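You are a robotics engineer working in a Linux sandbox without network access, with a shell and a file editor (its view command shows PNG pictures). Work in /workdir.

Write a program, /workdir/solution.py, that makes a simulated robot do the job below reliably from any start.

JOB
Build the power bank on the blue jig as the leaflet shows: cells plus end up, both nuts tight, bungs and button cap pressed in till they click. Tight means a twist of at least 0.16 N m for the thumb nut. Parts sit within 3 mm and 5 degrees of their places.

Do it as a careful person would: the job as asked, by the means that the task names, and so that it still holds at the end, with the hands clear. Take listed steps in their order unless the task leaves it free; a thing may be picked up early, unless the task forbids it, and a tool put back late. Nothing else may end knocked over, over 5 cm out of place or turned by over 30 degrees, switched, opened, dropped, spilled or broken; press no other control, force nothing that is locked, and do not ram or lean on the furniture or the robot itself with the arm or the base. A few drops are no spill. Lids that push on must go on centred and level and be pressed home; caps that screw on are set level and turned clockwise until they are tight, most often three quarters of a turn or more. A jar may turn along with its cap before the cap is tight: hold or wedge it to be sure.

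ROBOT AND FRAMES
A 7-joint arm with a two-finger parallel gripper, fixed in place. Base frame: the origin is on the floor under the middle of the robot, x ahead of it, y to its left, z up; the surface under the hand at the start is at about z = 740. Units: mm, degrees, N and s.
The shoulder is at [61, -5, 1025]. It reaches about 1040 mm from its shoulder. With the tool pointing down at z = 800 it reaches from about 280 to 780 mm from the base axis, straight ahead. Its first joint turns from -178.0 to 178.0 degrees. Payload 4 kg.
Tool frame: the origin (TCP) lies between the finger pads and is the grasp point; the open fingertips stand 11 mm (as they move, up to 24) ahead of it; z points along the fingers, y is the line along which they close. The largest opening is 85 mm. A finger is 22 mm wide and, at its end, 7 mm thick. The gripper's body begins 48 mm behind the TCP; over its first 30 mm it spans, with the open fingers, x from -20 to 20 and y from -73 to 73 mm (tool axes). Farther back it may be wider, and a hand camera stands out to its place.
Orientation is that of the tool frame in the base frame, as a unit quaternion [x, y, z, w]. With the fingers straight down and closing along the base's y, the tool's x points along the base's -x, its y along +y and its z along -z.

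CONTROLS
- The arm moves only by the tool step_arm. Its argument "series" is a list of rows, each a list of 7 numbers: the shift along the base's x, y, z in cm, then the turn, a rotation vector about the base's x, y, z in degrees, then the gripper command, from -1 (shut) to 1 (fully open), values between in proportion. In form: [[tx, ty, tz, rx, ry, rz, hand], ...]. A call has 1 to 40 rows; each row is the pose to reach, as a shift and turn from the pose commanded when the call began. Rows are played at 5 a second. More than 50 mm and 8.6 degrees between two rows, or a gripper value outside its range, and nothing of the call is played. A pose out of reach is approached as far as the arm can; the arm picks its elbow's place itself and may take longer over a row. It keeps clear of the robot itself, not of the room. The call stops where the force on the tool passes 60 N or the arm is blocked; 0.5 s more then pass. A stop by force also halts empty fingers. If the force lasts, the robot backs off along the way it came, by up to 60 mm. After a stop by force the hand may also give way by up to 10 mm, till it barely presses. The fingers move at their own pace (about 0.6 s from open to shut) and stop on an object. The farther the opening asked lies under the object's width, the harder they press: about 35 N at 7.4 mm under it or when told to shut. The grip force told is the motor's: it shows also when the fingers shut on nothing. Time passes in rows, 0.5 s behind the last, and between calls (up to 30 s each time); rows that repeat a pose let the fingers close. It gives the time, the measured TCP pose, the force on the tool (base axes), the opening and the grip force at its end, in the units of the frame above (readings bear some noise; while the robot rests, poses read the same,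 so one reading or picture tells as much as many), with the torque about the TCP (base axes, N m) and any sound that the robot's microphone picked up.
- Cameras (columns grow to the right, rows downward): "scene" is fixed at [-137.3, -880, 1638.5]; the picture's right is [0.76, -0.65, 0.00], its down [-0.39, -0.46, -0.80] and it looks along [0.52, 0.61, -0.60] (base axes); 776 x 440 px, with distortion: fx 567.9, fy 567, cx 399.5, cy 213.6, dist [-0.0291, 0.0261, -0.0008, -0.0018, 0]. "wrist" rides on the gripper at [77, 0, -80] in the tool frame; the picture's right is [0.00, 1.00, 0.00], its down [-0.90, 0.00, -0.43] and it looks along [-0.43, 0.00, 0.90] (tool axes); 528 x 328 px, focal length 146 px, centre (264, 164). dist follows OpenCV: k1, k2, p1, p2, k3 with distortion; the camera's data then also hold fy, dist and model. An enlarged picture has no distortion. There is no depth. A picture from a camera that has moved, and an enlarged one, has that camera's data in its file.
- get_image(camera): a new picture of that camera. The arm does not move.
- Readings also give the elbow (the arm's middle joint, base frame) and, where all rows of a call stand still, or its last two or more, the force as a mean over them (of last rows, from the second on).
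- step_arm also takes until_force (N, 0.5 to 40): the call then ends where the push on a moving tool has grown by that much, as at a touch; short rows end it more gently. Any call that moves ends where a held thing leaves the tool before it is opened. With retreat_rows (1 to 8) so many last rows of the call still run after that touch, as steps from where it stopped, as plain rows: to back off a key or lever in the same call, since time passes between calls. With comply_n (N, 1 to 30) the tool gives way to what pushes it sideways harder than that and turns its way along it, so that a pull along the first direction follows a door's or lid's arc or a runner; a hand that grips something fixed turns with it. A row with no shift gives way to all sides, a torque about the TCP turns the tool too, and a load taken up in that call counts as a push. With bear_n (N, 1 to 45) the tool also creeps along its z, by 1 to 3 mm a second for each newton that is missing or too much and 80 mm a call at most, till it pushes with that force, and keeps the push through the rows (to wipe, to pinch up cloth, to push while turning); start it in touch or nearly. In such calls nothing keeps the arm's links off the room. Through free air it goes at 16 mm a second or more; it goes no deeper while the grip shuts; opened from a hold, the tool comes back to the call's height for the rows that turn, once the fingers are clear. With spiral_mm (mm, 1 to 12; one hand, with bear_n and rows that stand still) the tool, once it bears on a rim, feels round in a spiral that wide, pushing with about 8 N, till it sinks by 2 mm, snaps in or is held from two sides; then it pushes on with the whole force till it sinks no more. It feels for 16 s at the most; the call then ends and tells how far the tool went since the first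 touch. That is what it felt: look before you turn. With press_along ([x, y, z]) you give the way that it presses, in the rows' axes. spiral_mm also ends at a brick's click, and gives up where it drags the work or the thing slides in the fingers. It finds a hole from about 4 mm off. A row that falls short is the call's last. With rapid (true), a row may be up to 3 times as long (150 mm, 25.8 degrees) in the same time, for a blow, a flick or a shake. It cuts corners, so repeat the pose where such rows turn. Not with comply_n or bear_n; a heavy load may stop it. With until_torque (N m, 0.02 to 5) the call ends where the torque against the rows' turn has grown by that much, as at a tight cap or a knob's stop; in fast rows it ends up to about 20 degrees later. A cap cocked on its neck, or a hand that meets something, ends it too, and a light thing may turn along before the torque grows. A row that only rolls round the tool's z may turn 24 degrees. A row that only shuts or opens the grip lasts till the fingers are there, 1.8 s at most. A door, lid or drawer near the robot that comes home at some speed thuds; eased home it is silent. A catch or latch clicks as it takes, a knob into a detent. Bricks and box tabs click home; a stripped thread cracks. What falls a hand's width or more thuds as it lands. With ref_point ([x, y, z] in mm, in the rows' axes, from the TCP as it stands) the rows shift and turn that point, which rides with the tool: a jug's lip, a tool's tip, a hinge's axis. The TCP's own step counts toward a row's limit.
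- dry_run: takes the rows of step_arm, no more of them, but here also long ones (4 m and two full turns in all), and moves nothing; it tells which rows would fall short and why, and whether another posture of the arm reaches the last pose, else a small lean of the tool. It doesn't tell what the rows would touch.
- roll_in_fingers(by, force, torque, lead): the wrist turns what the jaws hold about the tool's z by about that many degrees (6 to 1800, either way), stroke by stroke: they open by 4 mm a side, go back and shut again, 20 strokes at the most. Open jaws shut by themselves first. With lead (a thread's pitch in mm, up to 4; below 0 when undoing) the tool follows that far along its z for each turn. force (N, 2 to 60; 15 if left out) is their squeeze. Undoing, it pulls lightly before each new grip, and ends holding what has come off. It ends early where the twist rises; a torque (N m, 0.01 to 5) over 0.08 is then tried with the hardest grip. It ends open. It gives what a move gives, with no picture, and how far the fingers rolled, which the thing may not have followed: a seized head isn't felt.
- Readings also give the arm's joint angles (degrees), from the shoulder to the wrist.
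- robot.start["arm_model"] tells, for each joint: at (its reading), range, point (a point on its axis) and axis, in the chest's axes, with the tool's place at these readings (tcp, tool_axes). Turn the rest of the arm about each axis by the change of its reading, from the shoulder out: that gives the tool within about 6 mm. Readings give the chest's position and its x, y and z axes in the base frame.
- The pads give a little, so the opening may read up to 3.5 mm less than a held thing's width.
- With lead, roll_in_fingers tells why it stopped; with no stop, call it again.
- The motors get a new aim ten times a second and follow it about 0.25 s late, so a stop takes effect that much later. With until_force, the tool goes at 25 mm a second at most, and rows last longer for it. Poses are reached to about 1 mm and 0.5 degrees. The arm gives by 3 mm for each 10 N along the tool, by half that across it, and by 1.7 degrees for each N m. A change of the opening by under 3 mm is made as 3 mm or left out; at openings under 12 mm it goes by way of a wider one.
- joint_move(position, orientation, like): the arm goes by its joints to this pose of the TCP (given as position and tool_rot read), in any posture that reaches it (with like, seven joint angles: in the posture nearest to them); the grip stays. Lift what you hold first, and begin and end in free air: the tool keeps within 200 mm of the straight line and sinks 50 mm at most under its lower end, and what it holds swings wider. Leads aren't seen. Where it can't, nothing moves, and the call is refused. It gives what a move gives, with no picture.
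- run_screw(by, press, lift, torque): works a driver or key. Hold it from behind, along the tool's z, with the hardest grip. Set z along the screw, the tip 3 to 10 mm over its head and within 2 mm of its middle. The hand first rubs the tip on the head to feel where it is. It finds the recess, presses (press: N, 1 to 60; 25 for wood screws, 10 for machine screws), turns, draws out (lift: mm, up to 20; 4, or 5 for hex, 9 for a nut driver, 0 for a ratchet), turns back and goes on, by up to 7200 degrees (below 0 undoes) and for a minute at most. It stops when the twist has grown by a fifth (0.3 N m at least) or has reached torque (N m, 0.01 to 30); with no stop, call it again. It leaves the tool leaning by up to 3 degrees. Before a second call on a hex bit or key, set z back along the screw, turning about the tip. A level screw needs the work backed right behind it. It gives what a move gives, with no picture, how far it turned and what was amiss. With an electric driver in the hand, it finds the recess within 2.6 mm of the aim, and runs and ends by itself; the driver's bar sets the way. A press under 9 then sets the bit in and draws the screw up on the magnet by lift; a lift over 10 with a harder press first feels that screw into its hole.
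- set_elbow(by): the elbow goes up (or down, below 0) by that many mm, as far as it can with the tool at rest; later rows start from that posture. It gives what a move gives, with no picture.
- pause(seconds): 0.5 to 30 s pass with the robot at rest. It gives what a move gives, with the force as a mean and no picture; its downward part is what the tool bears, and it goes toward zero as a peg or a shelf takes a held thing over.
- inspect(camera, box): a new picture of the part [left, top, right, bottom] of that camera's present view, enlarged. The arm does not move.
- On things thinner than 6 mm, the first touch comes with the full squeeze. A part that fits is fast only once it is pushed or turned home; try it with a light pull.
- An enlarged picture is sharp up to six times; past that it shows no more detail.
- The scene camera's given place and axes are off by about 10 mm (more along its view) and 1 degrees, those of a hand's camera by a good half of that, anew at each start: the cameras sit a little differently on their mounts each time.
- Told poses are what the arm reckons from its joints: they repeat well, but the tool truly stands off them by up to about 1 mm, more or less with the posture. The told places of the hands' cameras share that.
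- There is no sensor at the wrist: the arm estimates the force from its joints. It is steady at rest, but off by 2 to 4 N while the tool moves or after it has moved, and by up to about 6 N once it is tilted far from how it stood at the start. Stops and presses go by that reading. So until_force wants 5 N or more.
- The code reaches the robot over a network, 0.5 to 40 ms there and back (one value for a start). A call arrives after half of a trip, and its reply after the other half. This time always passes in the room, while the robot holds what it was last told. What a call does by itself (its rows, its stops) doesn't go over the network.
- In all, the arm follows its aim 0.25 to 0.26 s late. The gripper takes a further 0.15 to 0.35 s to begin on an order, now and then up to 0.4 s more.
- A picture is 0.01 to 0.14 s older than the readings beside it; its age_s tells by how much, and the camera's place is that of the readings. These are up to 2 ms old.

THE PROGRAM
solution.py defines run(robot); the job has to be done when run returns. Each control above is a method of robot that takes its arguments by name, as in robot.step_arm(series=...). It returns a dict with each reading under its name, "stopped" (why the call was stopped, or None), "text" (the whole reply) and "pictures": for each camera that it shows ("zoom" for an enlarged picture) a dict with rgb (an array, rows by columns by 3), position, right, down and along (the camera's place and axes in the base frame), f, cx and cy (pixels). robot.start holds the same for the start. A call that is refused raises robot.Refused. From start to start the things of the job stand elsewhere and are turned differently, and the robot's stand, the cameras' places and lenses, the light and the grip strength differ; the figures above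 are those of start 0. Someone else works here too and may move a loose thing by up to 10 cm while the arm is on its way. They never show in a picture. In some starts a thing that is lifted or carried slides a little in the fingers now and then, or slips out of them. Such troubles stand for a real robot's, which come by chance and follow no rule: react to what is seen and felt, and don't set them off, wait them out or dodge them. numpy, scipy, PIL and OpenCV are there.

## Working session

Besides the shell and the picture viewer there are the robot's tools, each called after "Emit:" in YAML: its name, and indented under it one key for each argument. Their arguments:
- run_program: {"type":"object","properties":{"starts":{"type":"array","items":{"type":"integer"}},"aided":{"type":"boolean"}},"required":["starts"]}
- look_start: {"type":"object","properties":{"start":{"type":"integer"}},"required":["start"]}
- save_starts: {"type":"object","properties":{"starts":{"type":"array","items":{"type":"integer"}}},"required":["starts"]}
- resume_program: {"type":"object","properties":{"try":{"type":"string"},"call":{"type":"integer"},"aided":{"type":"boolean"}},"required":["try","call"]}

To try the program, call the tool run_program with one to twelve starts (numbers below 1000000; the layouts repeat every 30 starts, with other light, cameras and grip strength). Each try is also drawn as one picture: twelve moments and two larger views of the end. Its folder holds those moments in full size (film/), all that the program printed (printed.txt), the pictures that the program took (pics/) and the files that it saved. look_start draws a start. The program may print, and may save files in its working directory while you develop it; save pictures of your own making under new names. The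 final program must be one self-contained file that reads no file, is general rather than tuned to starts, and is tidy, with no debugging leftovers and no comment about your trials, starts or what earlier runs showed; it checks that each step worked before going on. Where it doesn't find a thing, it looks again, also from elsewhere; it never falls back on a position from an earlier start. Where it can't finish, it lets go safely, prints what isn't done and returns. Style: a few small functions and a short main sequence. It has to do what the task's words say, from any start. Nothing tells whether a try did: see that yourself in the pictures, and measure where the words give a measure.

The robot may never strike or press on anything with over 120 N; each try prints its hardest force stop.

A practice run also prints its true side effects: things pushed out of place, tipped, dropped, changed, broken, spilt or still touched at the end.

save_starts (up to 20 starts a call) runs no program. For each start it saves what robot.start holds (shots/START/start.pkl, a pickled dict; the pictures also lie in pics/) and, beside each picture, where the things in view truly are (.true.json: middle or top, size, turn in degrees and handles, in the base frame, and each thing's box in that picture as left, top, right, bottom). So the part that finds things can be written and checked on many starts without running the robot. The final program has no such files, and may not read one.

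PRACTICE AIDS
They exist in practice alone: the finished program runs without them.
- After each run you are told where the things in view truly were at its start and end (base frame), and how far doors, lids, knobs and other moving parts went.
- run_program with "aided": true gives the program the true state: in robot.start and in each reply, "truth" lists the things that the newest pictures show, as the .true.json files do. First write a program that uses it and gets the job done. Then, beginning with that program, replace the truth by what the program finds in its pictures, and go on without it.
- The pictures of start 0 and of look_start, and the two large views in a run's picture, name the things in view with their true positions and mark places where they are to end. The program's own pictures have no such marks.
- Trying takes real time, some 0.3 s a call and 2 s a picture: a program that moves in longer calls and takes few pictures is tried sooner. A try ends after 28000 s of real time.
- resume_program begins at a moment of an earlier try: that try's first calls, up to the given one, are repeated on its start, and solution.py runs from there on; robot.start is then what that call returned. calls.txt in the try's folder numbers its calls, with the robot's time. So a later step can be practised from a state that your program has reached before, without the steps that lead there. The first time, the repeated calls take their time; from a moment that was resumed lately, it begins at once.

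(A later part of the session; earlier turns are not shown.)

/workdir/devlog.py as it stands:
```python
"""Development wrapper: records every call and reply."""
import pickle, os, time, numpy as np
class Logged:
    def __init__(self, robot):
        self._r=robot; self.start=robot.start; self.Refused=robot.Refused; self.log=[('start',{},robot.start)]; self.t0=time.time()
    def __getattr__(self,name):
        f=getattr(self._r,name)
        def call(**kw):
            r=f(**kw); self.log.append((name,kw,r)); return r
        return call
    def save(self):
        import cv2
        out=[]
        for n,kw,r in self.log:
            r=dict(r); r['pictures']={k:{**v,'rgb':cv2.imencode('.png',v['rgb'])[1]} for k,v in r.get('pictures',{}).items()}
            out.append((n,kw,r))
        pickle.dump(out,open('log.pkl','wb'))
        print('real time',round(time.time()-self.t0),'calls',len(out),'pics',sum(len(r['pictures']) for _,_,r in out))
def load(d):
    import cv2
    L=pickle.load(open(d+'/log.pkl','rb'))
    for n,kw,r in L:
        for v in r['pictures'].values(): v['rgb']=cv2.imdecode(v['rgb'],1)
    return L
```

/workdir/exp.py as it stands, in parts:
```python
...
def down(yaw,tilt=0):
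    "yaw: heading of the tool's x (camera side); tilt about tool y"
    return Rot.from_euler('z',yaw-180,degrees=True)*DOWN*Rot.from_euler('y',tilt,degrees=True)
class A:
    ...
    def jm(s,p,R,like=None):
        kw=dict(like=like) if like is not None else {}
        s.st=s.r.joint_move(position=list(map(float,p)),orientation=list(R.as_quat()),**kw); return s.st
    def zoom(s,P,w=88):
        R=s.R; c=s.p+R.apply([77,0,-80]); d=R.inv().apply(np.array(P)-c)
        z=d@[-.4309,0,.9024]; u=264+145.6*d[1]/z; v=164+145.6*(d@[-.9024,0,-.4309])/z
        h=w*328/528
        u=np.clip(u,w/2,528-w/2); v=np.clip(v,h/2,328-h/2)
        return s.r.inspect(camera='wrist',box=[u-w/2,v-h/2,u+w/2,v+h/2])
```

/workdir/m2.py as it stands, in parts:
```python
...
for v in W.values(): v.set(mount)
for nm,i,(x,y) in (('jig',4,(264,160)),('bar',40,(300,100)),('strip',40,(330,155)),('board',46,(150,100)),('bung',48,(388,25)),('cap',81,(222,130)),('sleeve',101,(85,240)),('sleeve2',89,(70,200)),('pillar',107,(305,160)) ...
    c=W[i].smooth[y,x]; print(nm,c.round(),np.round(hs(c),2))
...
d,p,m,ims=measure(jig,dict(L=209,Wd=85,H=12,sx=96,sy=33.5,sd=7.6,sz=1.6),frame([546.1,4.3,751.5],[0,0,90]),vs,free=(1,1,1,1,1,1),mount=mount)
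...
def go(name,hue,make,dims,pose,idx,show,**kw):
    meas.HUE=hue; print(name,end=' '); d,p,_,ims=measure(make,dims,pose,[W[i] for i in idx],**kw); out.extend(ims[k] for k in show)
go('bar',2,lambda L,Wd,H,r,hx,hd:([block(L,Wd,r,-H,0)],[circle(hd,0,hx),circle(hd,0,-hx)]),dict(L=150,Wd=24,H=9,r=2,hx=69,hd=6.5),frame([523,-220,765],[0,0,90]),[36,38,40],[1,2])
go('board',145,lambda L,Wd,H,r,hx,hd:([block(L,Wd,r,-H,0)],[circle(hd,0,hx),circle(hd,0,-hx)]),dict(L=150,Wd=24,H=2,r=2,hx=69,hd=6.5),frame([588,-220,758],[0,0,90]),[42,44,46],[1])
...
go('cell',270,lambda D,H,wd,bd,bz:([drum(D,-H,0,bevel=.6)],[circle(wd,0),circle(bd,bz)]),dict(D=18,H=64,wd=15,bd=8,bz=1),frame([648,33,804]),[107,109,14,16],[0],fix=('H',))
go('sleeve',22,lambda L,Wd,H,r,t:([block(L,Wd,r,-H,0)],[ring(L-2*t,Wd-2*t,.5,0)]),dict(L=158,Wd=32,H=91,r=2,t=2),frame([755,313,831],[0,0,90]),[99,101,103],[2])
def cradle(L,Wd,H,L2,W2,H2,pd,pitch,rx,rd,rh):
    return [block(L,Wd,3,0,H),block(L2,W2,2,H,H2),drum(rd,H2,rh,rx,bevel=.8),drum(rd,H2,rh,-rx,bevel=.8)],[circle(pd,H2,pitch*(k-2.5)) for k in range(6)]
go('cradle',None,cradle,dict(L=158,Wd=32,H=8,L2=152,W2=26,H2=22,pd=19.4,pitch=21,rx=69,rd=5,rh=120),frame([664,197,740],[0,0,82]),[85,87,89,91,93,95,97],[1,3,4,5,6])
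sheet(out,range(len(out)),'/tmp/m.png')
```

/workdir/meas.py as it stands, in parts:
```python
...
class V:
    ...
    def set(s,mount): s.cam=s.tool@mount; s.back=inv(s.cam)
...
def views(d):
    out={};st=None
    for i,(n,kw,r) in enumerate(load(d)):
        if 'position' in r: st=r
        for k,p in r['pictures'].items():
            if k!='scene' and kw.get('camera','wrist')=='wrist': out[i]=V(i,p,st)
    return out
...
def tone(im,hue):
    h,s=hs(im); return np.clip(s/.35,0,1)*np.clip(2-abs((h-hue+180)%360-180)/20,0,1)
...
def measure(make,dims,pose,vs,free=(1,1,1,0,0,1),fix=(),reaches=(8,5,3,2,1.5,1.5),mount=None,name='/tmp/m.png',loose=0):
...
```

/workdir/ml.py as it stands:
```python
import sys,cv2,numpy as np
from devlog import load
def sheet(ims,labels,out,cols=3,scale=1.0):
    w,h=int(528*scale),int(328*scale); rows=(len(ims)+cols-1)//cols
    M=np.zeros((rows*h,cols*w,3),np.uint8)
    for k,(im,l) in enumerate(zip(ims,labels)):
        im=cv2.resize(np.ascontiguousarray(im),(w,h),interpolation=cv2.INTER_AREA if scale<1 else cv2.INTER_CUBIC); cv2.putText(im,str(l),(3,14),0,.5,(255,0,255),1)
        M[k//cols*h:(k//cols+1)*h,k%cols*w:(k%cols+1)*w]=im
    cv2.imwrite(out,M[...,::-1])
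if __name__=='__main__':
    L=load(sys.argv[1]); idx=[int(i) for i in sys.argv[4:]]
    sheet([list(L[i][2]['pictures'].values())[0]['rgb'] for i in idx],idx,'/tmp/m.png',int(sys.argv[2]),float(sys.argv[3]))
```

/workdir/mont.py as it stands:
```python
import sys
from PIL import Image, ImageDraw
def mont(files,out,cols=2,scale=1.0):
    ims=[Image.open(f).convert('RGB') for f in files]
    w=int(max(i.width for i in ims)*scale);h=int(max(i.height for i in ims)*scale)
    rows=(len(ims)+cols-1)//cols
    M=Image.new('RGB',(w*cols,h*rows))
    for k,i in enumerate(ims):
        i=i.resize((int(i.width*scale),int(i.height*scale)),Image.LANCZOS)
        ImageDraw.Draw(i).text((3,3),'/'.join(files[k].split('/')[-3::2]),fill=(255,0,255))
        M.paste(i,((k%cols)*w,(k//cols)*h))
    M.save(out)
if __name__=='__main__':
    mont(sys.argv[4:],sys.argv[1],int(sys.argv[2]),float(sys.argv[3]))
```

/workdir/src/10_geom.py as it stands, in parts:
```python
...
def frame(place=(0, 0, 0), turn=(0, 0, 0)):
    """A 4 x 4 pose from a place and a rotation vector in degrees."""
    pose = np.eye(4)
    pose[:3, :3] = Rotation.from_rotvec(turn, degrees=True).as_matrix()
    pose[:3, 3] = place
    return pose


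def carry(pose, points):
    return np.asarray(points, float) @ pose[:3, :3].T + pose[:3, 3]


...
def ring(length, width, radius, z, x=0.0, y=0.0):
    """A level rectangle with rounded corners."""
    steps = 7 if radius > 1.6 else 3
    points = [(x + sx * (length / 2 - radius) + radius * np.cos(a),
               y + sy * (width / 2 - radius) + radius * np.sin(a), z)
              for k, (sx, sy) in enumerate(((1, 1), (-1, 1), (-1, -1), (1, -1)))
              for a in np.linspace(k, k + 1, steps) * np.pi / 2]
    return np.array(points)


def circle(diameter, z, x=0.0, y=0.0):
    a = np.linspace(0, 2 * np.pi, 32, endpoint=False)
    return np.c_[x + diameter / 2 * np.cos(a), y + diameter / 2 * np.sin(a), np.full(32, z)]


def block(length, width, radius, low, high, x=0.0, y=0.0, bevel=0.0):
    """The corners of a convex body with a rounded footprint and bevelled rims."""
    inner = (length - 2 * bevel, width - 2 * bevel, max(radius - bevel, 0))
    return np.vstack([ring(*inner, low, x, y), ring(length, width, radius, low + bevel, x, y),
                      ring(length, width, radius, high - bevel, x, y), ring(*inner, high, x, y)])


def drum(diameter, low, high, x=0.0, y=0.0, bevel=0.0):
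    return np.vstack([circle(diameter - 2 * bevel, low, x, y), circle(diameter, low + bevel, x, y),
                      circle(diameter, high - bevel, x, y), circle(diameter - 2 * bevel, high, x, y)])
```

View /tmp/m.png

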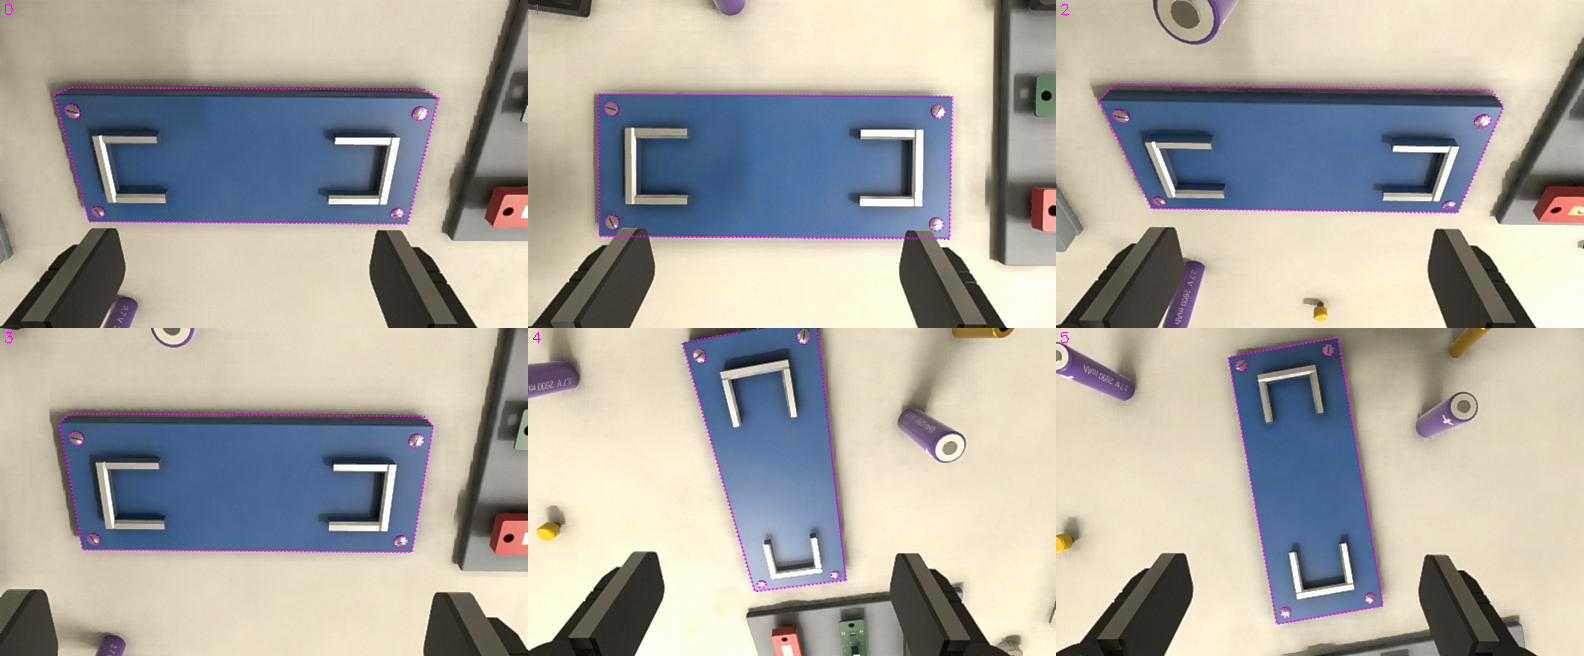

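```bash
cd /workdir; sed -i 's/    steps = 7 if radius > 1.6 else 3\n//; /steps = 7 if/d; s/k + 1, steps)/k + 1, 4)/' src/10_geom.py
python3 - <<'E'
s=open('/workdir/m2.py').read()
a=s.index("for nm,i"); b=s.index("out=[]"); c=s.index("go('bar'"); d=s.index("go('sleeve'"); e=s.index("sheet(out")
s=s[:a]+s[b:c]+s[d:e]+'''
def bung(L,Wd,H,pl,pw,ph,b): return [block(L,Wd,b,0,H,bevel=b*.6),block(pl,pw,.2,-ph,.5)],[]
best=[]
meas.HUE=219
# orientation: plug points toward heading ~ 207 deg
for hd in (200,):
    T=frame([705.5,-274.5,746],[0,0,hd])@frame(turn=[0,-90,0])@frame(turn=[0,0,90])
    go('bung',219,bung,dict(L=19,Wd=12,H=8,pl=12.6,pw=5,ph=7,b=1.2),T,[58,62,48,50,67],[0,1],free=(1,1,1,1,1,1),reaches=(20,15,10,8,5,3,2,1.5,1.5))
go('cap',50,lambda D,H,b,sd,sh:([drum(D,-H,0,bevel=b),drum(sd,-H-sh,-H+.5)],[]),dict(D=14,H=9,b=1.2,sd=7,sh=7),frame([345,-3,756]),[79,81,8,11],[0,1],reaches=(30,20,15,10,8,5,3,2,1.5,1.5))
sheet(out,range(len(out)),'/tmp/m.png')
'''
open('/workdir/m3.py','w').write(s)
E
python3 m3.py
```

```text
sleeve {'L': 157.75, 'Wd': 31.84, 'H': 91.0, 'r': 2.83, 't': 0.01} at [755.3  312.88 830.42] yaw 89.98 tilt 0.0 mad 0.12
cradle {'L': 157.89, 'Wd': 31.81, 'H': 9.46, 'L2': 152.0, 'W2': 26.04, 'H2': 23.32, 'pd': 18.86, 'pitch': 20.99, 'rx': 69.08, 'rd': 4.51, 'rh': 119.56} at [664.01 196.6  740.77] yaw 82.33 tilt 0.0 mad 0.17
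bung Traceback (most recent call last):
  File "/workdir/m3.py", line 20, in <module>
    go('bung',219,bung,dict(L=19,Wd=12,H=8,pl=12.6,pw=5,ph=7,b=1.2),T,[58,62,48,50,67],[0,1],free=(1,1,1,1,1,1),reaches=(20,15,10,8,5,3,2,1.5,1.5))
    ~~^^^^^^^^^^^^^^^^^^^^^^^^^^^^^^^^^^^^^^^^^^^^^^^^^^^^^^^^^^^^^^^^^^^^^^^^^^^^^^^^^^^^^^^^^^^^^^^^^^^^^^^^^^^^^^^^^^^^^^^^^^^^^^^^^^^^^^^^^^^^^
  File "/workdir/m3.py", line 8, in go
    meas.HUE=hue; print(name,end=' '); d,p,_,ims=measure(make,dims,pose,[W[i] for i in idx],**kw); out.extend(ims[k] for k in show)
                                                 ~~~~~~~^^^^^^^^^^^^^^^^^^^^^^^^^^^^^^^^^^^^^^^^^
  File "/workdir/meas.py", line 70, in measure
    sh=make(**dims); a,b,t,p,n=outline(sh,pose,v); q,w=match(v,p+e[len(M)]*loose,n,reach,a<sum(map(len,sh[0]))); M.append((a,b,t[:,None],q,n,w))
                                                       ~~~~~^^^^^^^^^^^^^^^^^^^^^^^^^^^^^^^^^^^^^^^^^^^^^^^^^^^
  File "/workdir/meas.py", line 54, in match
    im=cv2.remap(v.smooth,q[...,0],q[...,1],cv2.INTER_LINEAR,borderMode=cv2.BORDER_REPLICATE)
cv2.error: OpenCV(4.12.0) /io/opencv/modules/imgproc/src/imgwarp.cpp:1703: error: (-215:Assertion failed) !_map1.empty() in function 'remap'
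```

View /tmp/m.png

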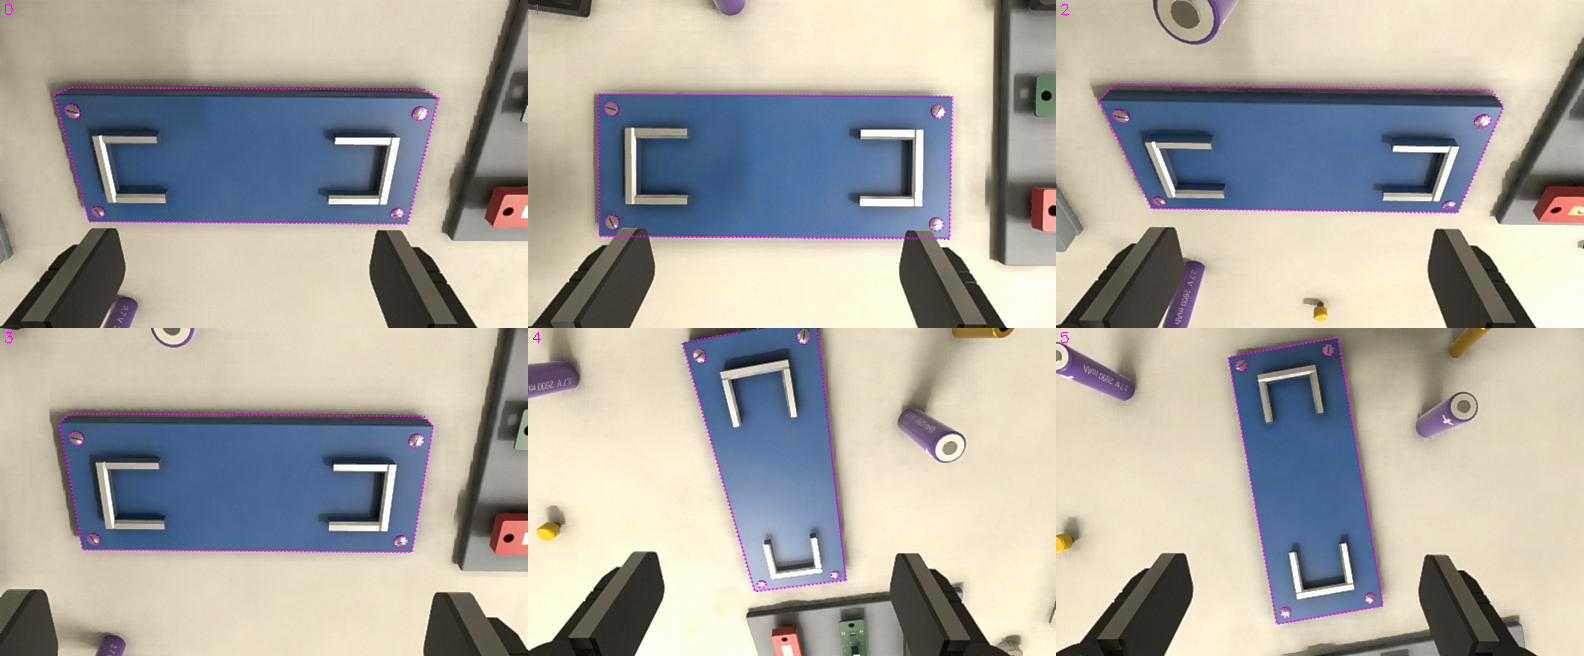

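```bash
cd /workdir; python3 - <<'E'
s=open('/workdir/m3.py').read()
s=s.replace("[58,62,48,50,67]","[58,62,48]").replace("frame([705.5,-274.5,746],","frame(tri([58,62],219),").replace("frame([345,-3,756]),[79,81,8,11]","frame(tri([79,81],50)+[0,0,5]),[79,81]")
s=s.replace("best=[]","""def tri(idx,hue):
    A=np.zeros((3,3));b=np.zeros(3)
    for i in idx:
        v=W[i]; m=tone(v.smooth,hue)>.8; y,x=np.nonzero(m); d=v.cam[:3,:3]@np.r_[(np.array([np.median(x),np.median(y)])+.5-v.c)/v.f,1]; d/=norm(d)
        Q=np.eye(3)-np.outer(d,d); A+=Q; b+=Q@v.cam[:3,3]
    p=np.linalg.solve(A,b); print('tri',p); return p
""").replace("go('sleeve'","#go('sleeve'").replace("[1,3,4,5,6])","[1,5,6],reaches=(3,2))")
open('/workdir/m3.py','w').write(s)
E
rm /tmp/m.png; python3 m3.py
```

```text
cradle {'L': 158.0, 'Wd': 31.96, 'H': 8.0, 'L2': 152.0, 'W2': 26.02, 'H2': 22.8, 'pd': 18.84, 'pitch': 20.99, 'rx': 69.04, 'rd': 4.58, 'rh': 118.89} at [663.99 196.59 741.31] yaw 82.33 tilt 0.0 mad 0.18
tri [ 705.53540873 -276.34190129  747.85196792]
bung {'L': 19.26, 'Wd': 10.29, 'H': 8.91, 'pl': 11.84, 'pw': 7.44, 'ph': 7.01, 'b': 1.54} at [ 703.88 -276.89  748.1 ] yaw -62.46 tilt 110.03 mad 0.21
tri [348.34611591  -8.15852913 750.40351616]
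cap {'D': 13.92, 'H': 8.71, 'b': 0.42, 'sd': 6.71, 'sh': 5.63} at [348.47  -8.04 754.64] yaw -2.29 tilt 0.0 mad 0.26
```

View /tmp/m.png

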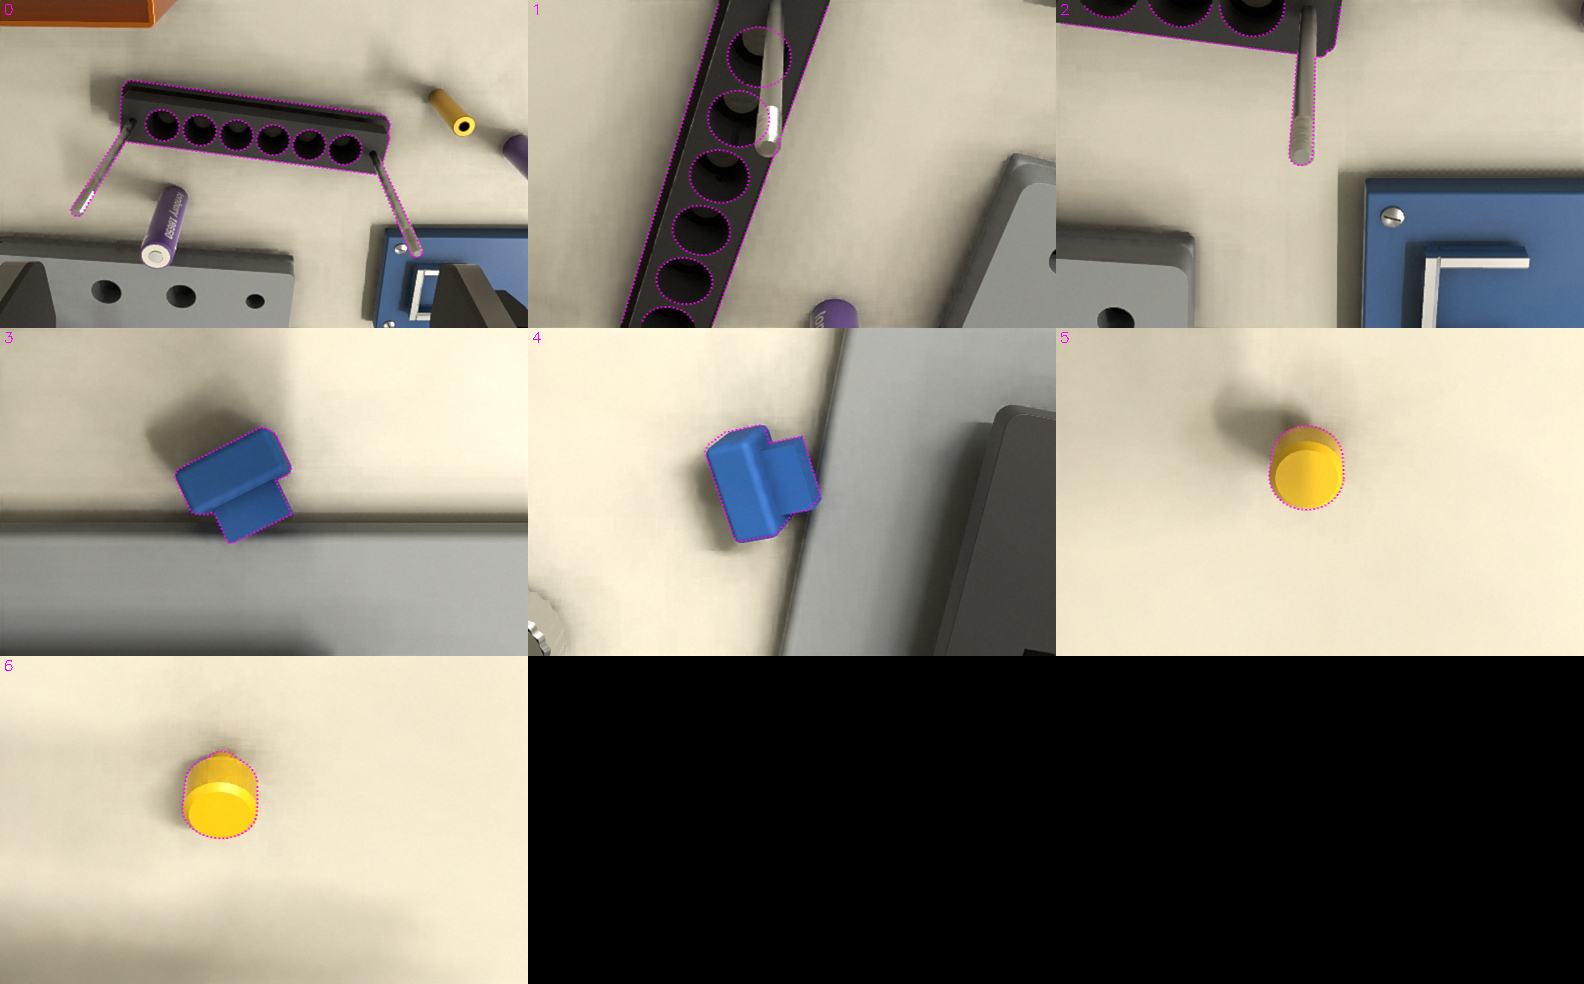

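```bash
cd /workdir; cat > solution.py <<'E'
import sys,os,time
sys.path.insert(0,'/workdir')
import numpy as np
from devlog import Logged
from exp import *
np.set_printoptions(suppress=True)
def view(a,P,yaw,tilt,dist,w,off=(0,0,0)):
    R=down(yaw,tilt)
    c=np.array(P)-dist*R.apply([-.4309,0,.9024])+R.apply(off)
    p=c-R.apply([77,0,-80])
    if p[2]<a.p[2]-30: a.go([p[0],p[1],a.p[2]],R)
    elif p[2]>a.p[2]+30: a.go([a.p[0],a.p[1],p[2]])
    a.go(p,R)
    a.zoom(P,w); print(len(a.r.log)-1,end=' ')
def run(robot):
    r=Logged(robot); a=A(r); rng=np.random.default_rng(0)
    try:
        a.jm([550,0,950],down(0),[0,20,0,90,0,70,0])
        d=r.dry_run(series=[[10,0,-10,0,0,0,1],[35,0,-15,0,0,0,1],[0,0,-10,0,60,0,1],[0,0,-10,0,-80,0,1]]); print(d['text'],{k:v for k,v in d.items() if k!='text'})
        d=r.dry_run(series=[[10,0,-10,0,0,0,1],[10,0,-10,0,0,120,1]]); print(d['text'],{k:v for k,v in d.items() if k!='text'})
        for mode in ('plain','again','dither','circle','above'):
            E=[]
            for k in range(6):
                T=np.array([550,0,900])+rng.uniform(-20,20,3); a.go(T)
                if mode=='again': a.go(T)
                if mode in('dither','circle'):
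                    e=T-a.p; rows=[]
                    for j,amp in enumerate((2,1.5,1,.7,.4,.2,0,0)):
                        o=np.array([1,1,1])*(-1)**j*amp if mode=='dither' else amp*np.array([np.cos(j*2.1),np.sin(j*2.1),0])
                        rows.append(list((e+o)/10)+[0,0,0,1])
                    a.st=r.step_arm(series=rows)
                if mode=='above':
                    a.go(T+[0,0,6]); a.go(T,step=2)
                E.append(a.p-T)
            print(mode,np.round(E,1).tolist())
        B=[378,-462,746]
        for yaw,t,d in ((-50,0,170),(20,-10,170),(80,-15,180),(20,25,170),(-60,-20,170),(-130,-15,180),(-190,-10,180)): view(a,B,yaw,t,d,88)
        a.go([400,-400,900],down(-60))
        for yaw,t,d in ((-60,25,260),(0,5,300)): view(a,[590,-300,748],yaw,t,d,300)
        a.go([450,-100,900],down(0))
        for yaw,t,d in ((0,-20,180),(-60,-25,180)): view(a,[348,-8,748],yaw,t,d,88)
        a.go([400,0,950],down(0))
        for yaw,t,d in ((0,25,280),(70,5,300)): view(a,[520,260,760],yaw,t,d,200)
        a.go([500,-300,950],down(50))
        for yaw,h in ((50,1),(-40,1),(-40,-.6)):
            a.go([500,-300,950],down(yaw),hand=h); a.go()
            s=r.inspect(camera='scene',box=[380,60,620,250]); print('scene',len(r.log)-1)
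    finally: r.save()
E
```

```text
(no output)
```

Emit:
run_program:
  starts: [0]

```text
start 0: the program ran to its end; ended at 147 s after 105 calls; force stops 0; side effects: none; picture: runs/008_start0/film.png
truly, at the start (base frame, mm): cell cradle middle [664.0, 197.0, 800.0], turned 82.0 degrees; round cell middle [382.0, 340.0, 772.0], turned -86.0 degrees; round cell middle [500.0, 301.0, 780.0], turned -44.0 degrees; round cell middle [415.0, 104.0, 772.0], turned -63.0 degrees; round cell middle [707.0, 442.0, 772.0], turned 127.0 degrees; round cell middle [611.0, 250.0, 772.0], turned 109.0 degrees; round cell middle [648.0, 33.0, 772.0], turned 83.0 degrees; brass pillar middle [681.0, 88.0, 763.0], turned -151.0 degrees; nylon spacer middle [453.0, -226.0, 744.0], turned 102.0 degrees; brass pillar middle [550.0, 344.0, 771.0], turned 15.0 degrees; nylon spacer middle [473.0, -243.0, 746.0], turned -87.0 degrees; contact bar middle [523.0, -220.0, 760.0], turned -90.0 degrees; booster board middle [588.0, -220.0, 762.0], turned -90.0 degrees; case sleeve middle [755.0, 313.0, 785.0], turned -90.0 degrees; port lid middle [653.0, -220.0, 760.0], turned -90.0 degrees; thumb nut middle [750.0, -232.0, 746.0], turned 7.0 degrees
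truly, at the end (base frame, mm): cell cradle middle [664.0, 197.0, 800.0], turned 82.0 degrees; round cell middle [382.0, 340.0, 772.0], turned -86.0 degrees; round cell middle [500.0, 301.0, 780.0], turned -44.0 degrees; round cell middle [415.0, 104.0, 772.0], turned -63.0 degrees; round cell middle [707.0, 442.0, 772.0], turned 127.0 degrees; round cell middle [611.0, 250.0, 772.0], turned 109.0 degrees; round cell middle [648.0, 33.0, 772.0], turned 83.0 degrees; brass pillar middle [681.0, 88.0, 763.0], turned -151.0 degrees; nylon spacer middle [453.0, -226.0, 744.0], turned 102.0 degrees; brass pillar middle [550.0, 344.0, 771.0], turned 15.0 degrees; nylon spacer middle [473.0, -243.0, 746.0], turned -87.0 degrees; contact bar middle [523.0, -220.0, 760.0], turned -90.0 degrees; booster board middle [588.0, -220.0, 762.0], turned -90.0 degrees; case sleeve middle [755.0, 313.0, 785.0], turned -90.0 degrees; port lid middle [653.0, -220.0, 760.0], turned -90.0 degrees; thumb nut middle [750.0, -232.0, 746.0], turned 7.0 degrees
would fall short: row 2, 3, 4 (row 2: joint 4 at its end (1 is at the shoulder); short by 114.0 mm and 0.0 degrees; no clear posture reaches the last pose from here; it does with the tool turned by [3.0, 0.0, 15.0] degrees about the base axes) {'stopped': None, 'would fall short': 'row 2, 3, 4 (row 2: joint 4 at its end (1 is at the shoulder); short by 114.0 mm and 0.0 degrees; no clear posture reaches the last pose from here; it does with the tool turned by [3.0, 0.0, 15.0] degrees about the base axes)', 'pictures': {}}
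every row is in reach {'stopped': None, 'every row is in reach': '', 'pictures': {}}
plain [[0.0, -0.2, -0.0], [-0.4, 0.9, 0.3], [0.1, -0.2, -0.2], [0.2, 0.1, 0.3], [0.5, -0.2, -0.4], [-0.8, -0.0, 0.6]]
again [[-0.2, -0.9, -0.2], [-0.2, 0.2, -0.2], [-0.4, -0.3, 0.7], [0.3, -0.8, 0.5], [0.2, -0.4, 0.2], [0.3, -0.0, -0.1]]
dither [[-0.3, -0.2, 0.0], [-0.0, -0.1, 0.4], [0.3, 0.3, 0.4], [-0.3, -0.8, -0.1], [0.4, 0.4, -0.4], [0.4, -0.4, 0.2]]
circle [[0.7, -0.3, -0.2], [0.2, -0.0, 0.7], [0.3, 0.5, -0.4], [0.1, 0.4, -0.7], [0.3, -0.6, 0.1], [-0.0, 0.3, 0.2]]
above [[-0.1, 0.3, -0.1], [-0.3, 0.6, -0.0], [0.1, -0.7, -0.5], [-0.2, -0.6, -0.2], [0.1, 0.3, -0.4], [0.2, -0.8, -0.4]]
66 68 70 72 74 76 78 81 84 88 90 93 95 scene 99
scene 102
scene 105
real time 119 calls 106 pics 18
```

```bash
cd /workdir; python3 - <<'E'
from devlog import load
import numpy as np
np.set_printoptions(suppress=True)
L=load('runs/008_start0'); c=np.array([550,0,950.]); o=[]
for i,(n,kw,r) in enumerate(L[:64]):
    if n=='step_arm':
        s=np.array(kw['series']); c=c+s[-1,:3]*10; o.append(f"{i}:{len(s)} d{(s[-1,:3]*10).round(0)} e{(np.array(r['position'])-c).round(1)}")
for k in range(0,len(o),2): print(*[x.ljust(52) for x in o[k:k+2]])
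E
python3 ml.py runs/008_start0 4 .75 66 68 70 72 74 76 78 81 84 88 90 93 95; cp /tmp/m.png /tmp/m1.png;  python3 mont.py /tmp/m2.png 2 1 $(ls runs/008_start0/pics/*zoom.png | tail -n 3)
```

```text
4:3 d[  5.  -9. -68.] e[ 0.1 -0.5 -0.1]              5:3 d[-25.  22.  35.] e[-0.2  0.4  0.2]             
6:2 d[ 24.  -4. -15.] e[-0.1  0.2 -0.1]              7:2 d[ 13.   4. -21.] e[0.1 0.3 0.2]                
8:3 d[ -3. -31.  29.] e[ 0.6  0.  -0.2]              9:3 d[-28.  33.  -7.] e[-0.2 -0.   0.5]             
10:2 d[  6. -18. -21.] e[0.2 0.2 0.3]                11:2 d[-0. -0.  0.] e[-0.  -0.7  0.1]               
12:2 d[-7. 11. 25.] e[-0.3 -0.4  0.3]                13:2 d[ 0. -0. -0.] e[-0.4 -0.3  0.1]               
14:2 d[ 20. -12.  14.] e[ 0.  -0.  -0.4]             15:2 d[-0. -0.  0.] e[-0.4 -0.4  0.3]               
16:2 d[ 15.  12. -15.] e[-0.4  0.2 -0.6]             17:2 d[ 0. -1.  1.] e[-0.1 -0.6 -0.1]               
18:2 d[-12. -11. -21.] e[-0.1  0.1  0.1]             19:2 d[-0. -1. -0.] e[ 0.1 -0.2  0.3]               
20:2 d[1. 6. 7.] e[ 0.5 -0.1  0.5]                   21:2 d[-0. -0. -0.] e[ 0.9 -0.2  0.4]               
22:2 d[-10.  15.  25.] e[0.  0.1 0.1]                23:8 d[ 1. -0.  0.] e[-0.3 -0.1  0.1]               
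24:2 d[ -5. -13. -25.] e[-0.2  0.1 -0.3]             25:8 d[-0. -0.  0.] e[-0.2  0.1  0.1]               
26:2 d[ 9. -9.  2.] e[ 0.2 -0.3 -0.5]                27:8 d[-0.  0.  1.] e[ 0.5 -0.1 -0. ]               
28:2 d[12. -5.  9.] e[ 0.   0.3 -0.2]                29:8 d[ 1. -0.  0.] e[-0.3 -0.4 -0.3]               
30:3 d[-32.  25.   7.] e[-0.1 -0.3  0.3]             31:8 d[-0. -0. -1.] e[ 0.4  0.1 -0.1]               
32:2 d[  6.   1. -29.] e[-0.1  0.1 -0.2]             33:8 d[ 0. -0.  0.] e[ 0.3 -0.3 -0. ]               
34:2 d[  3. -29.  16.] e[-0.3 -0.2 -0.1]             35:8 d[ 1. -0.  0.] e[ 0.3 -0.5 -0.3]               
36:2 d[ 18.   4. -16.] e[-0.1 -0.  -0.4]             37:8 d[ 0. -0.  0.] e[ 0.1 -0.   0.3]               
38:2 d[-16.  -1.   1.] e[ 0.4 -0.6  0.2]             39:8 d[-0.  1.  0.] e[ 0.7 -0.1 -0.2]               
40:2 d[ 7.  4. 24.] e[ 0.1 -0.6  0.5]                41:8 d[ 1.  0. -1.] e[ 0.1 -0.2 -0.1]               
42:2 d[-15.  25. -12.] e[ 0.1 -0.  -0.3]             43:8 d[ 0. -0.  0.] e[ 0.4 -0.6 -0.2]               
44:2 d[ -4. -12.  22.] e[ 0.1 -0.2  0.1]             45:8 d[ 0. -0. -0.] e[0.  0.2 0.3]                  
46:2 d[ 13.  13. -17.] e[-0.1 -0.5 -0.5]             47:2 d[0. 1. 7.] e[ 0.3 -0.4  0.2]                  
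48:5 d[-0. -0. -7.] e[ 0.2 -0.1  0.1]                49:2 d[ -0. -14.  20.] e[-0.6 -0.5  0.5]            
50:2 d[1. 0. 6.] e[ 0.4 -0.6 -0.2]                   51:4 d[-1.  0. -5.] e[ 0.1  0.  -0.2]               
52:2 d[21. -7. -9.] e[-0.1 -1.  -0.2]                53:2 d[0. 1. 6.] e[-0.3  0.1 -0.2]                  
54:5 d[ 0. -1. -6.] e[-0.2 -0.6 -0.8]                55:2 d[-18.   3.   2.] e[ 0.3 -0.1  0. ]            
56:2 d[-1. -1.  5.] e[0.6 0.3 0.3]                   57:5 d[-0. -0. -6.] e[ 0.4 -0.3  0. ]               
58:2 d[-3.  9. -3.] e[ 0.4 -0.1 -0.3]                59:2 d[-0. -0.  6.] e[ 0.1  0.1 -0.1]               
60:5 d[ 0. -0. -6.] e[ 0.2  0.4 -0.6]                61:2 d[ 21. -25.   1.] e[-0.2 -0.2 -0.2]            
62:2 d[0. 1. 6.] e[-0.   0.1  0.1]                   63:5 d[-0. -0. -6.] e[ 0.2 -0.7 -0.3]               
```

View /tmp/m1.png

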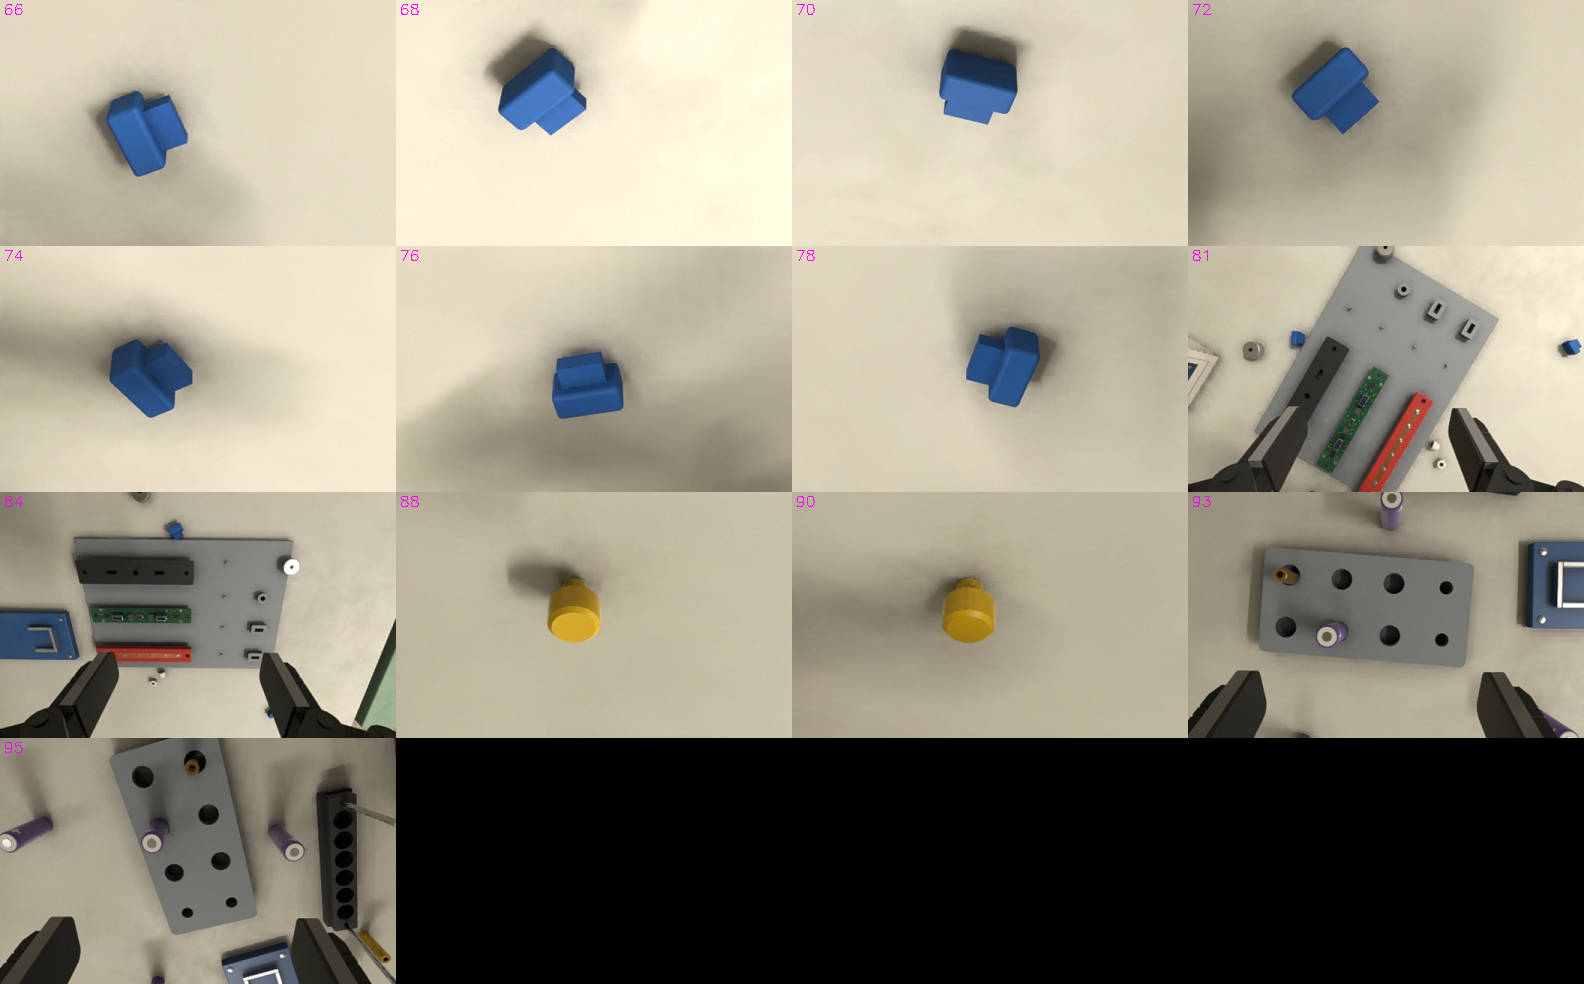

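View /tmp/m2.png

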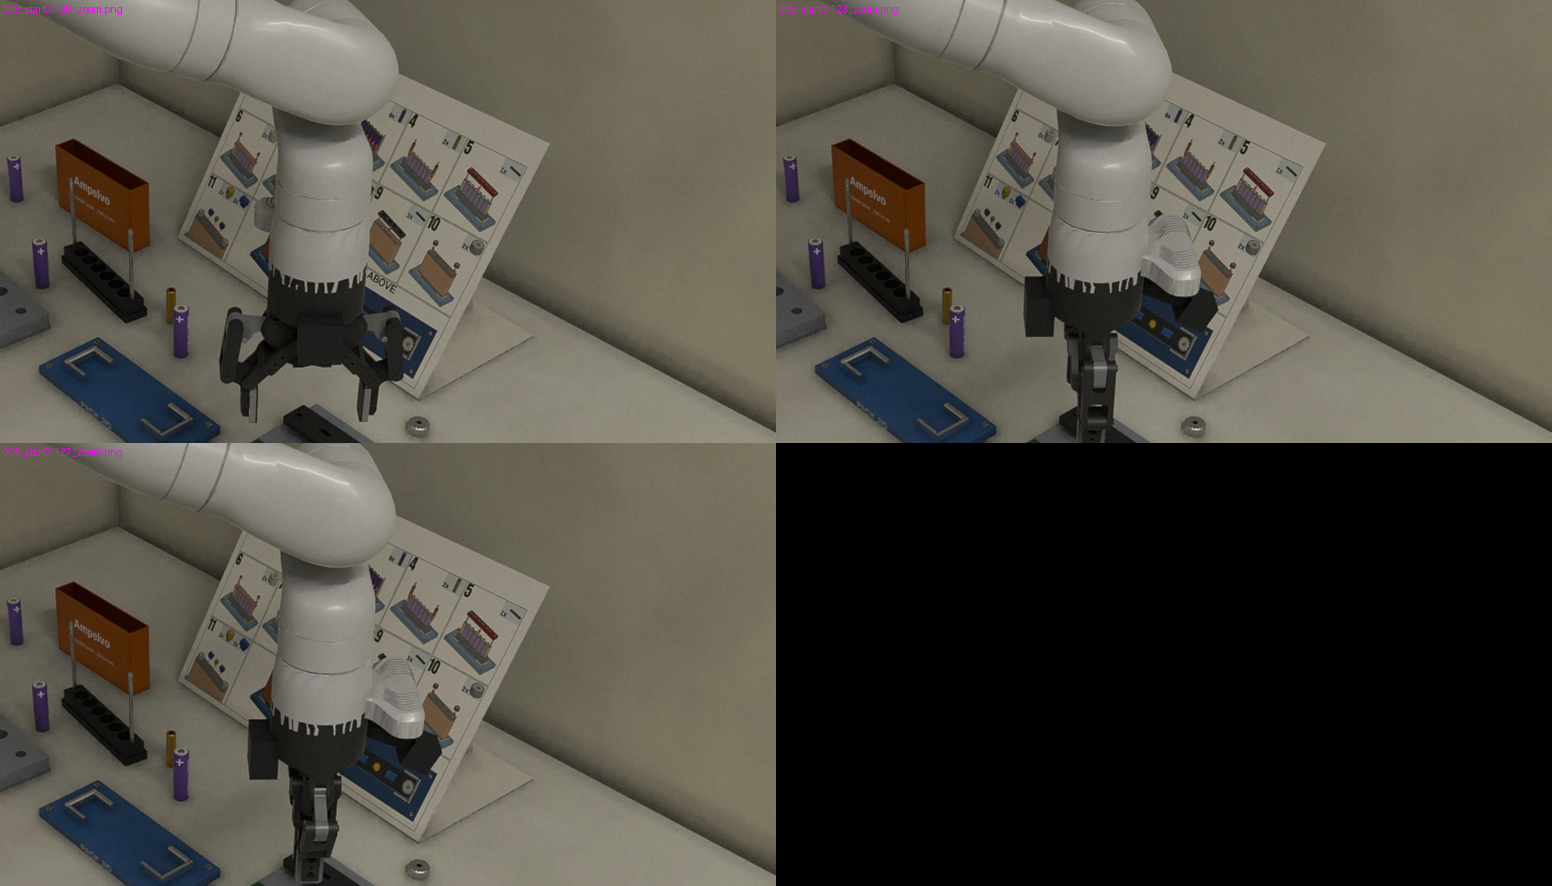

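```bash
cd /workdir; cat > m4.py <<'E'
from meas import *
import meas,pickle,json
W=views('runs/008_start0'); W5=views('runs/005_start0')
mount=pickle.load(open('/tmp/mount0.pkl','rb'))
for v in list(W.values())+list(W5.values()): v.set(mount)
out=[]
def go(name,hue,make,dims,pose,idx,show,**kw):
    meas.HUE=hue; print(name,end=' '); d,p,_,ims=measure(make,dims,pose,[W[i] for i in idx],**kw); out.extend(ims[k] for k in show); return d,p
def tri(idx,hue):
    A=np.zeros((3,3));b=np.zeros(3)
    for i in idx:
        v=W[i]; m=tone(v.smooth,hue)>.8; y,x=np.nonzero(m); d=v.cam[:3,:3]@np.r_[(np.array([np.median(x),np.median(y)])+.5-v.c)/v.f,1]; d/=norm(d)
        Q=np.eye(3)-np.outer(d,d); A+=Q; b+=Q@v.cam[:3,3]
    p=np.linalg.solve(A,b); print('tri',p); return p
def bung(L,Wd,H,pl,pw,ph,b): return [block(L,Wd,b,0,H,bevel=b*.6),block(pl,pw,.2,-ph,.5)],[]
idx=[66,68,70,72,74,76,78]
T=frame(tri(idx,219),[0,0,60])@frame(turn=[0,90,0])@frame(turn=[0,0,90])
d,p=go('bung',219,bung,dict(L=19,Wd=12,H=8,pl=12.6,pw=5,ph=7,b=1.2),T,idx,[1,5],free=(1,1,1,1,1,1),reaches=(20,15,10,8,5,3,2,1.5,1.5),loose=1); print(p.round(2))
go('cap',50,lambda D,H,b,sd,sh:([drum(D,-H,0,bevel=b),drum(sd,-H-sh,-H+.5)],[]),dict(D=14,H=9,b=1,sd=7,sh=6),frame([348.5,-8,754.6]),[88,90],[1],free=(1,1,1,0,0,0))
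def onplane(i,px,z):
    v=W[i]; d=np.c_[(np.array(px)/.75-v.c)/v.f,np.ones(len(px))]@v.cam[:3,:3].T; return (v.cam[:3,3]+d*((z-v.cam[2,3])/d[:,2:])).round(1)
print('tray',onplane(84,[(74,46),(293,49),(273,176)],748)); print('pins',onplane(84,[(225,70),(223,104),(222,135),(221,162)],752)); print('sock',onplane(84,[(263,106),(259,137),(255,166)],756))
print('rack',onplane(93,[(73,55),(287,72),(279,175),(70,161)],765),onplane(93,[(153,87),(205,92),(258,96),(97,135),(201,143),(253,148)],765))
print('rack',onplane(95,[(208,76),(221,123),(232,164),(143,38),(174,135),(187,175)],765))
def tray(L,Wd,H): return [block(L,Wd,2,-H,0)],[]
def rack(L,Wd,H,r,d,d2,y,x0,px): return [block(L,Wd,r,-H,0)],[circle(d2 if k==0 else d,0,x0+k*px,s*y) for k in range(4) for s in(-1,1)]
sheet(out,range(len(out)),'/tmp/m.png')
# hand seen from the scene camera
L=load('runs/008_start0'); pic=L[102][2]['pictures']['zoom']; st=L[101][2]; T=np.eye(4); T[:3,:3]=Rotation.from_quat(st['tool_rot']).as_matrix(); T[:3,3]=st['position']
C=np.array([pic['right'],pic['down'],pic['along']]).T
for nm,px in dict(cam_low=(1192,330),cam_out=(1218,305),cam_top=(1200,285),vis_out=(1200,280),vis_top=(1170,215),backlow=(1027,335),backhi=(1026,277),wl=(1048,250),wr=(1143,250),bodyL=(1052,300),bodyR=(1140,300),neck=(1098,335),j6=(1110,60)).items():
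    d=inv(T)[:3,:3]@C@np.r_[(px[0]-776-pic['cx'])/pic['f'],(px[1]-pic['cy'])/pic['f'],1]; o=carry(inv(T),pic['position']); print(nm,(o-d*o[1]/d[1]).round())
E
rm /tmp/m.png; python3 m4.py
```

```text
tri [ 381.29590066 -453.19758179  745.35914849]
bung {'L': 18.94, 'Wd': 12.01, 'H': 8.74, 'pl': 12.48, 'pw': 5.0, 'ph': 7.12, 'b': 1.41} at [ 380.42 -455.04  745.6 ] yaw 152.76 tilt 90.11 mad 0.1
   view shifts [[1.4, -0.7], [-0.3, 0.4], [-0.3, 0.1], [0.4, -0.6], [0.9, -0.4], [1.4, 0.3], [1.8, -1.3]]
[[-8.9000e-01  0.0000e+00  4.6000e-01  3.8042e+02]
 [ 4.6000e-01  0.0000e+00  8.9000e-01 -4.5504e+02]
 [-0.0000e+00  1.0000e+00 -0.0000e+00  7.4560e+02]
 [ 0.0000e+00  0.0000e+00  0.0000e+00  1.0000e+00]]
cap {'D': 13.83, 'H': 10.94, 'b': 1.61, 'sd': 6.91, 'sh': 4.68} at [348.44  -8.17 756.07] yaw 0.0 tilt 0.0 mad 0.15
tray [[ 695.7 -137.1  748. ]
 [ 695.5 -433.   748. ]
 [ 489.1 -437.6  748. ]]
pins [[ 667.3 -342.3  752. ]
 [ 618.6 -342.4  752. ]
 [ 568.2 -343.8  752. ]
 [ 518.8 -345.   752. ]]
sock [[ 617.4 -400.5  756. ]
 [ 567.4 -401.   756. ]
 [ 514.4 -401.1  756. ]]
rack [[579.4 372.5 765. ]
 [565.3 170.8 765. ]
 [467.8 176.6 765. ]
 [479.  375.5 765. ]] [[550.  296.9 765. ]
 [545.8 247.7 765. ]
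 [542.5 197.7 765. ]
 [504.1 349.8 765. ]
 [497.5 251.  765. ]
 [493.2 201.7 765. ]]
rack [[549.5 298.1 765. ]
 [546.6 247.9 765. ]
 [543.4 198.8 765. ]
 [504.6 350.9 765. ]
 [496.6 251.3 765. ]
 [492.9 201.9 765. ]]
cam_low [104.   0. -68.]
cam_out [122.   0. -92.]
cam_top [ 105.    0. -111.]
vis_out [ 105.    0. -116.]
vis_top [  75.    0. -176.]
backlow [-29.   0. -64.]
backhi [ -32.    0. -120.]
wl [ -16.    0. -145.]
wr [  57.    0. -144.]
bodyL [-10.   0. -98.]
bodyR [ 59.   0. -97.]
neck [ 29.   0. -63.]
j6 [  19.    0. -302.]
```

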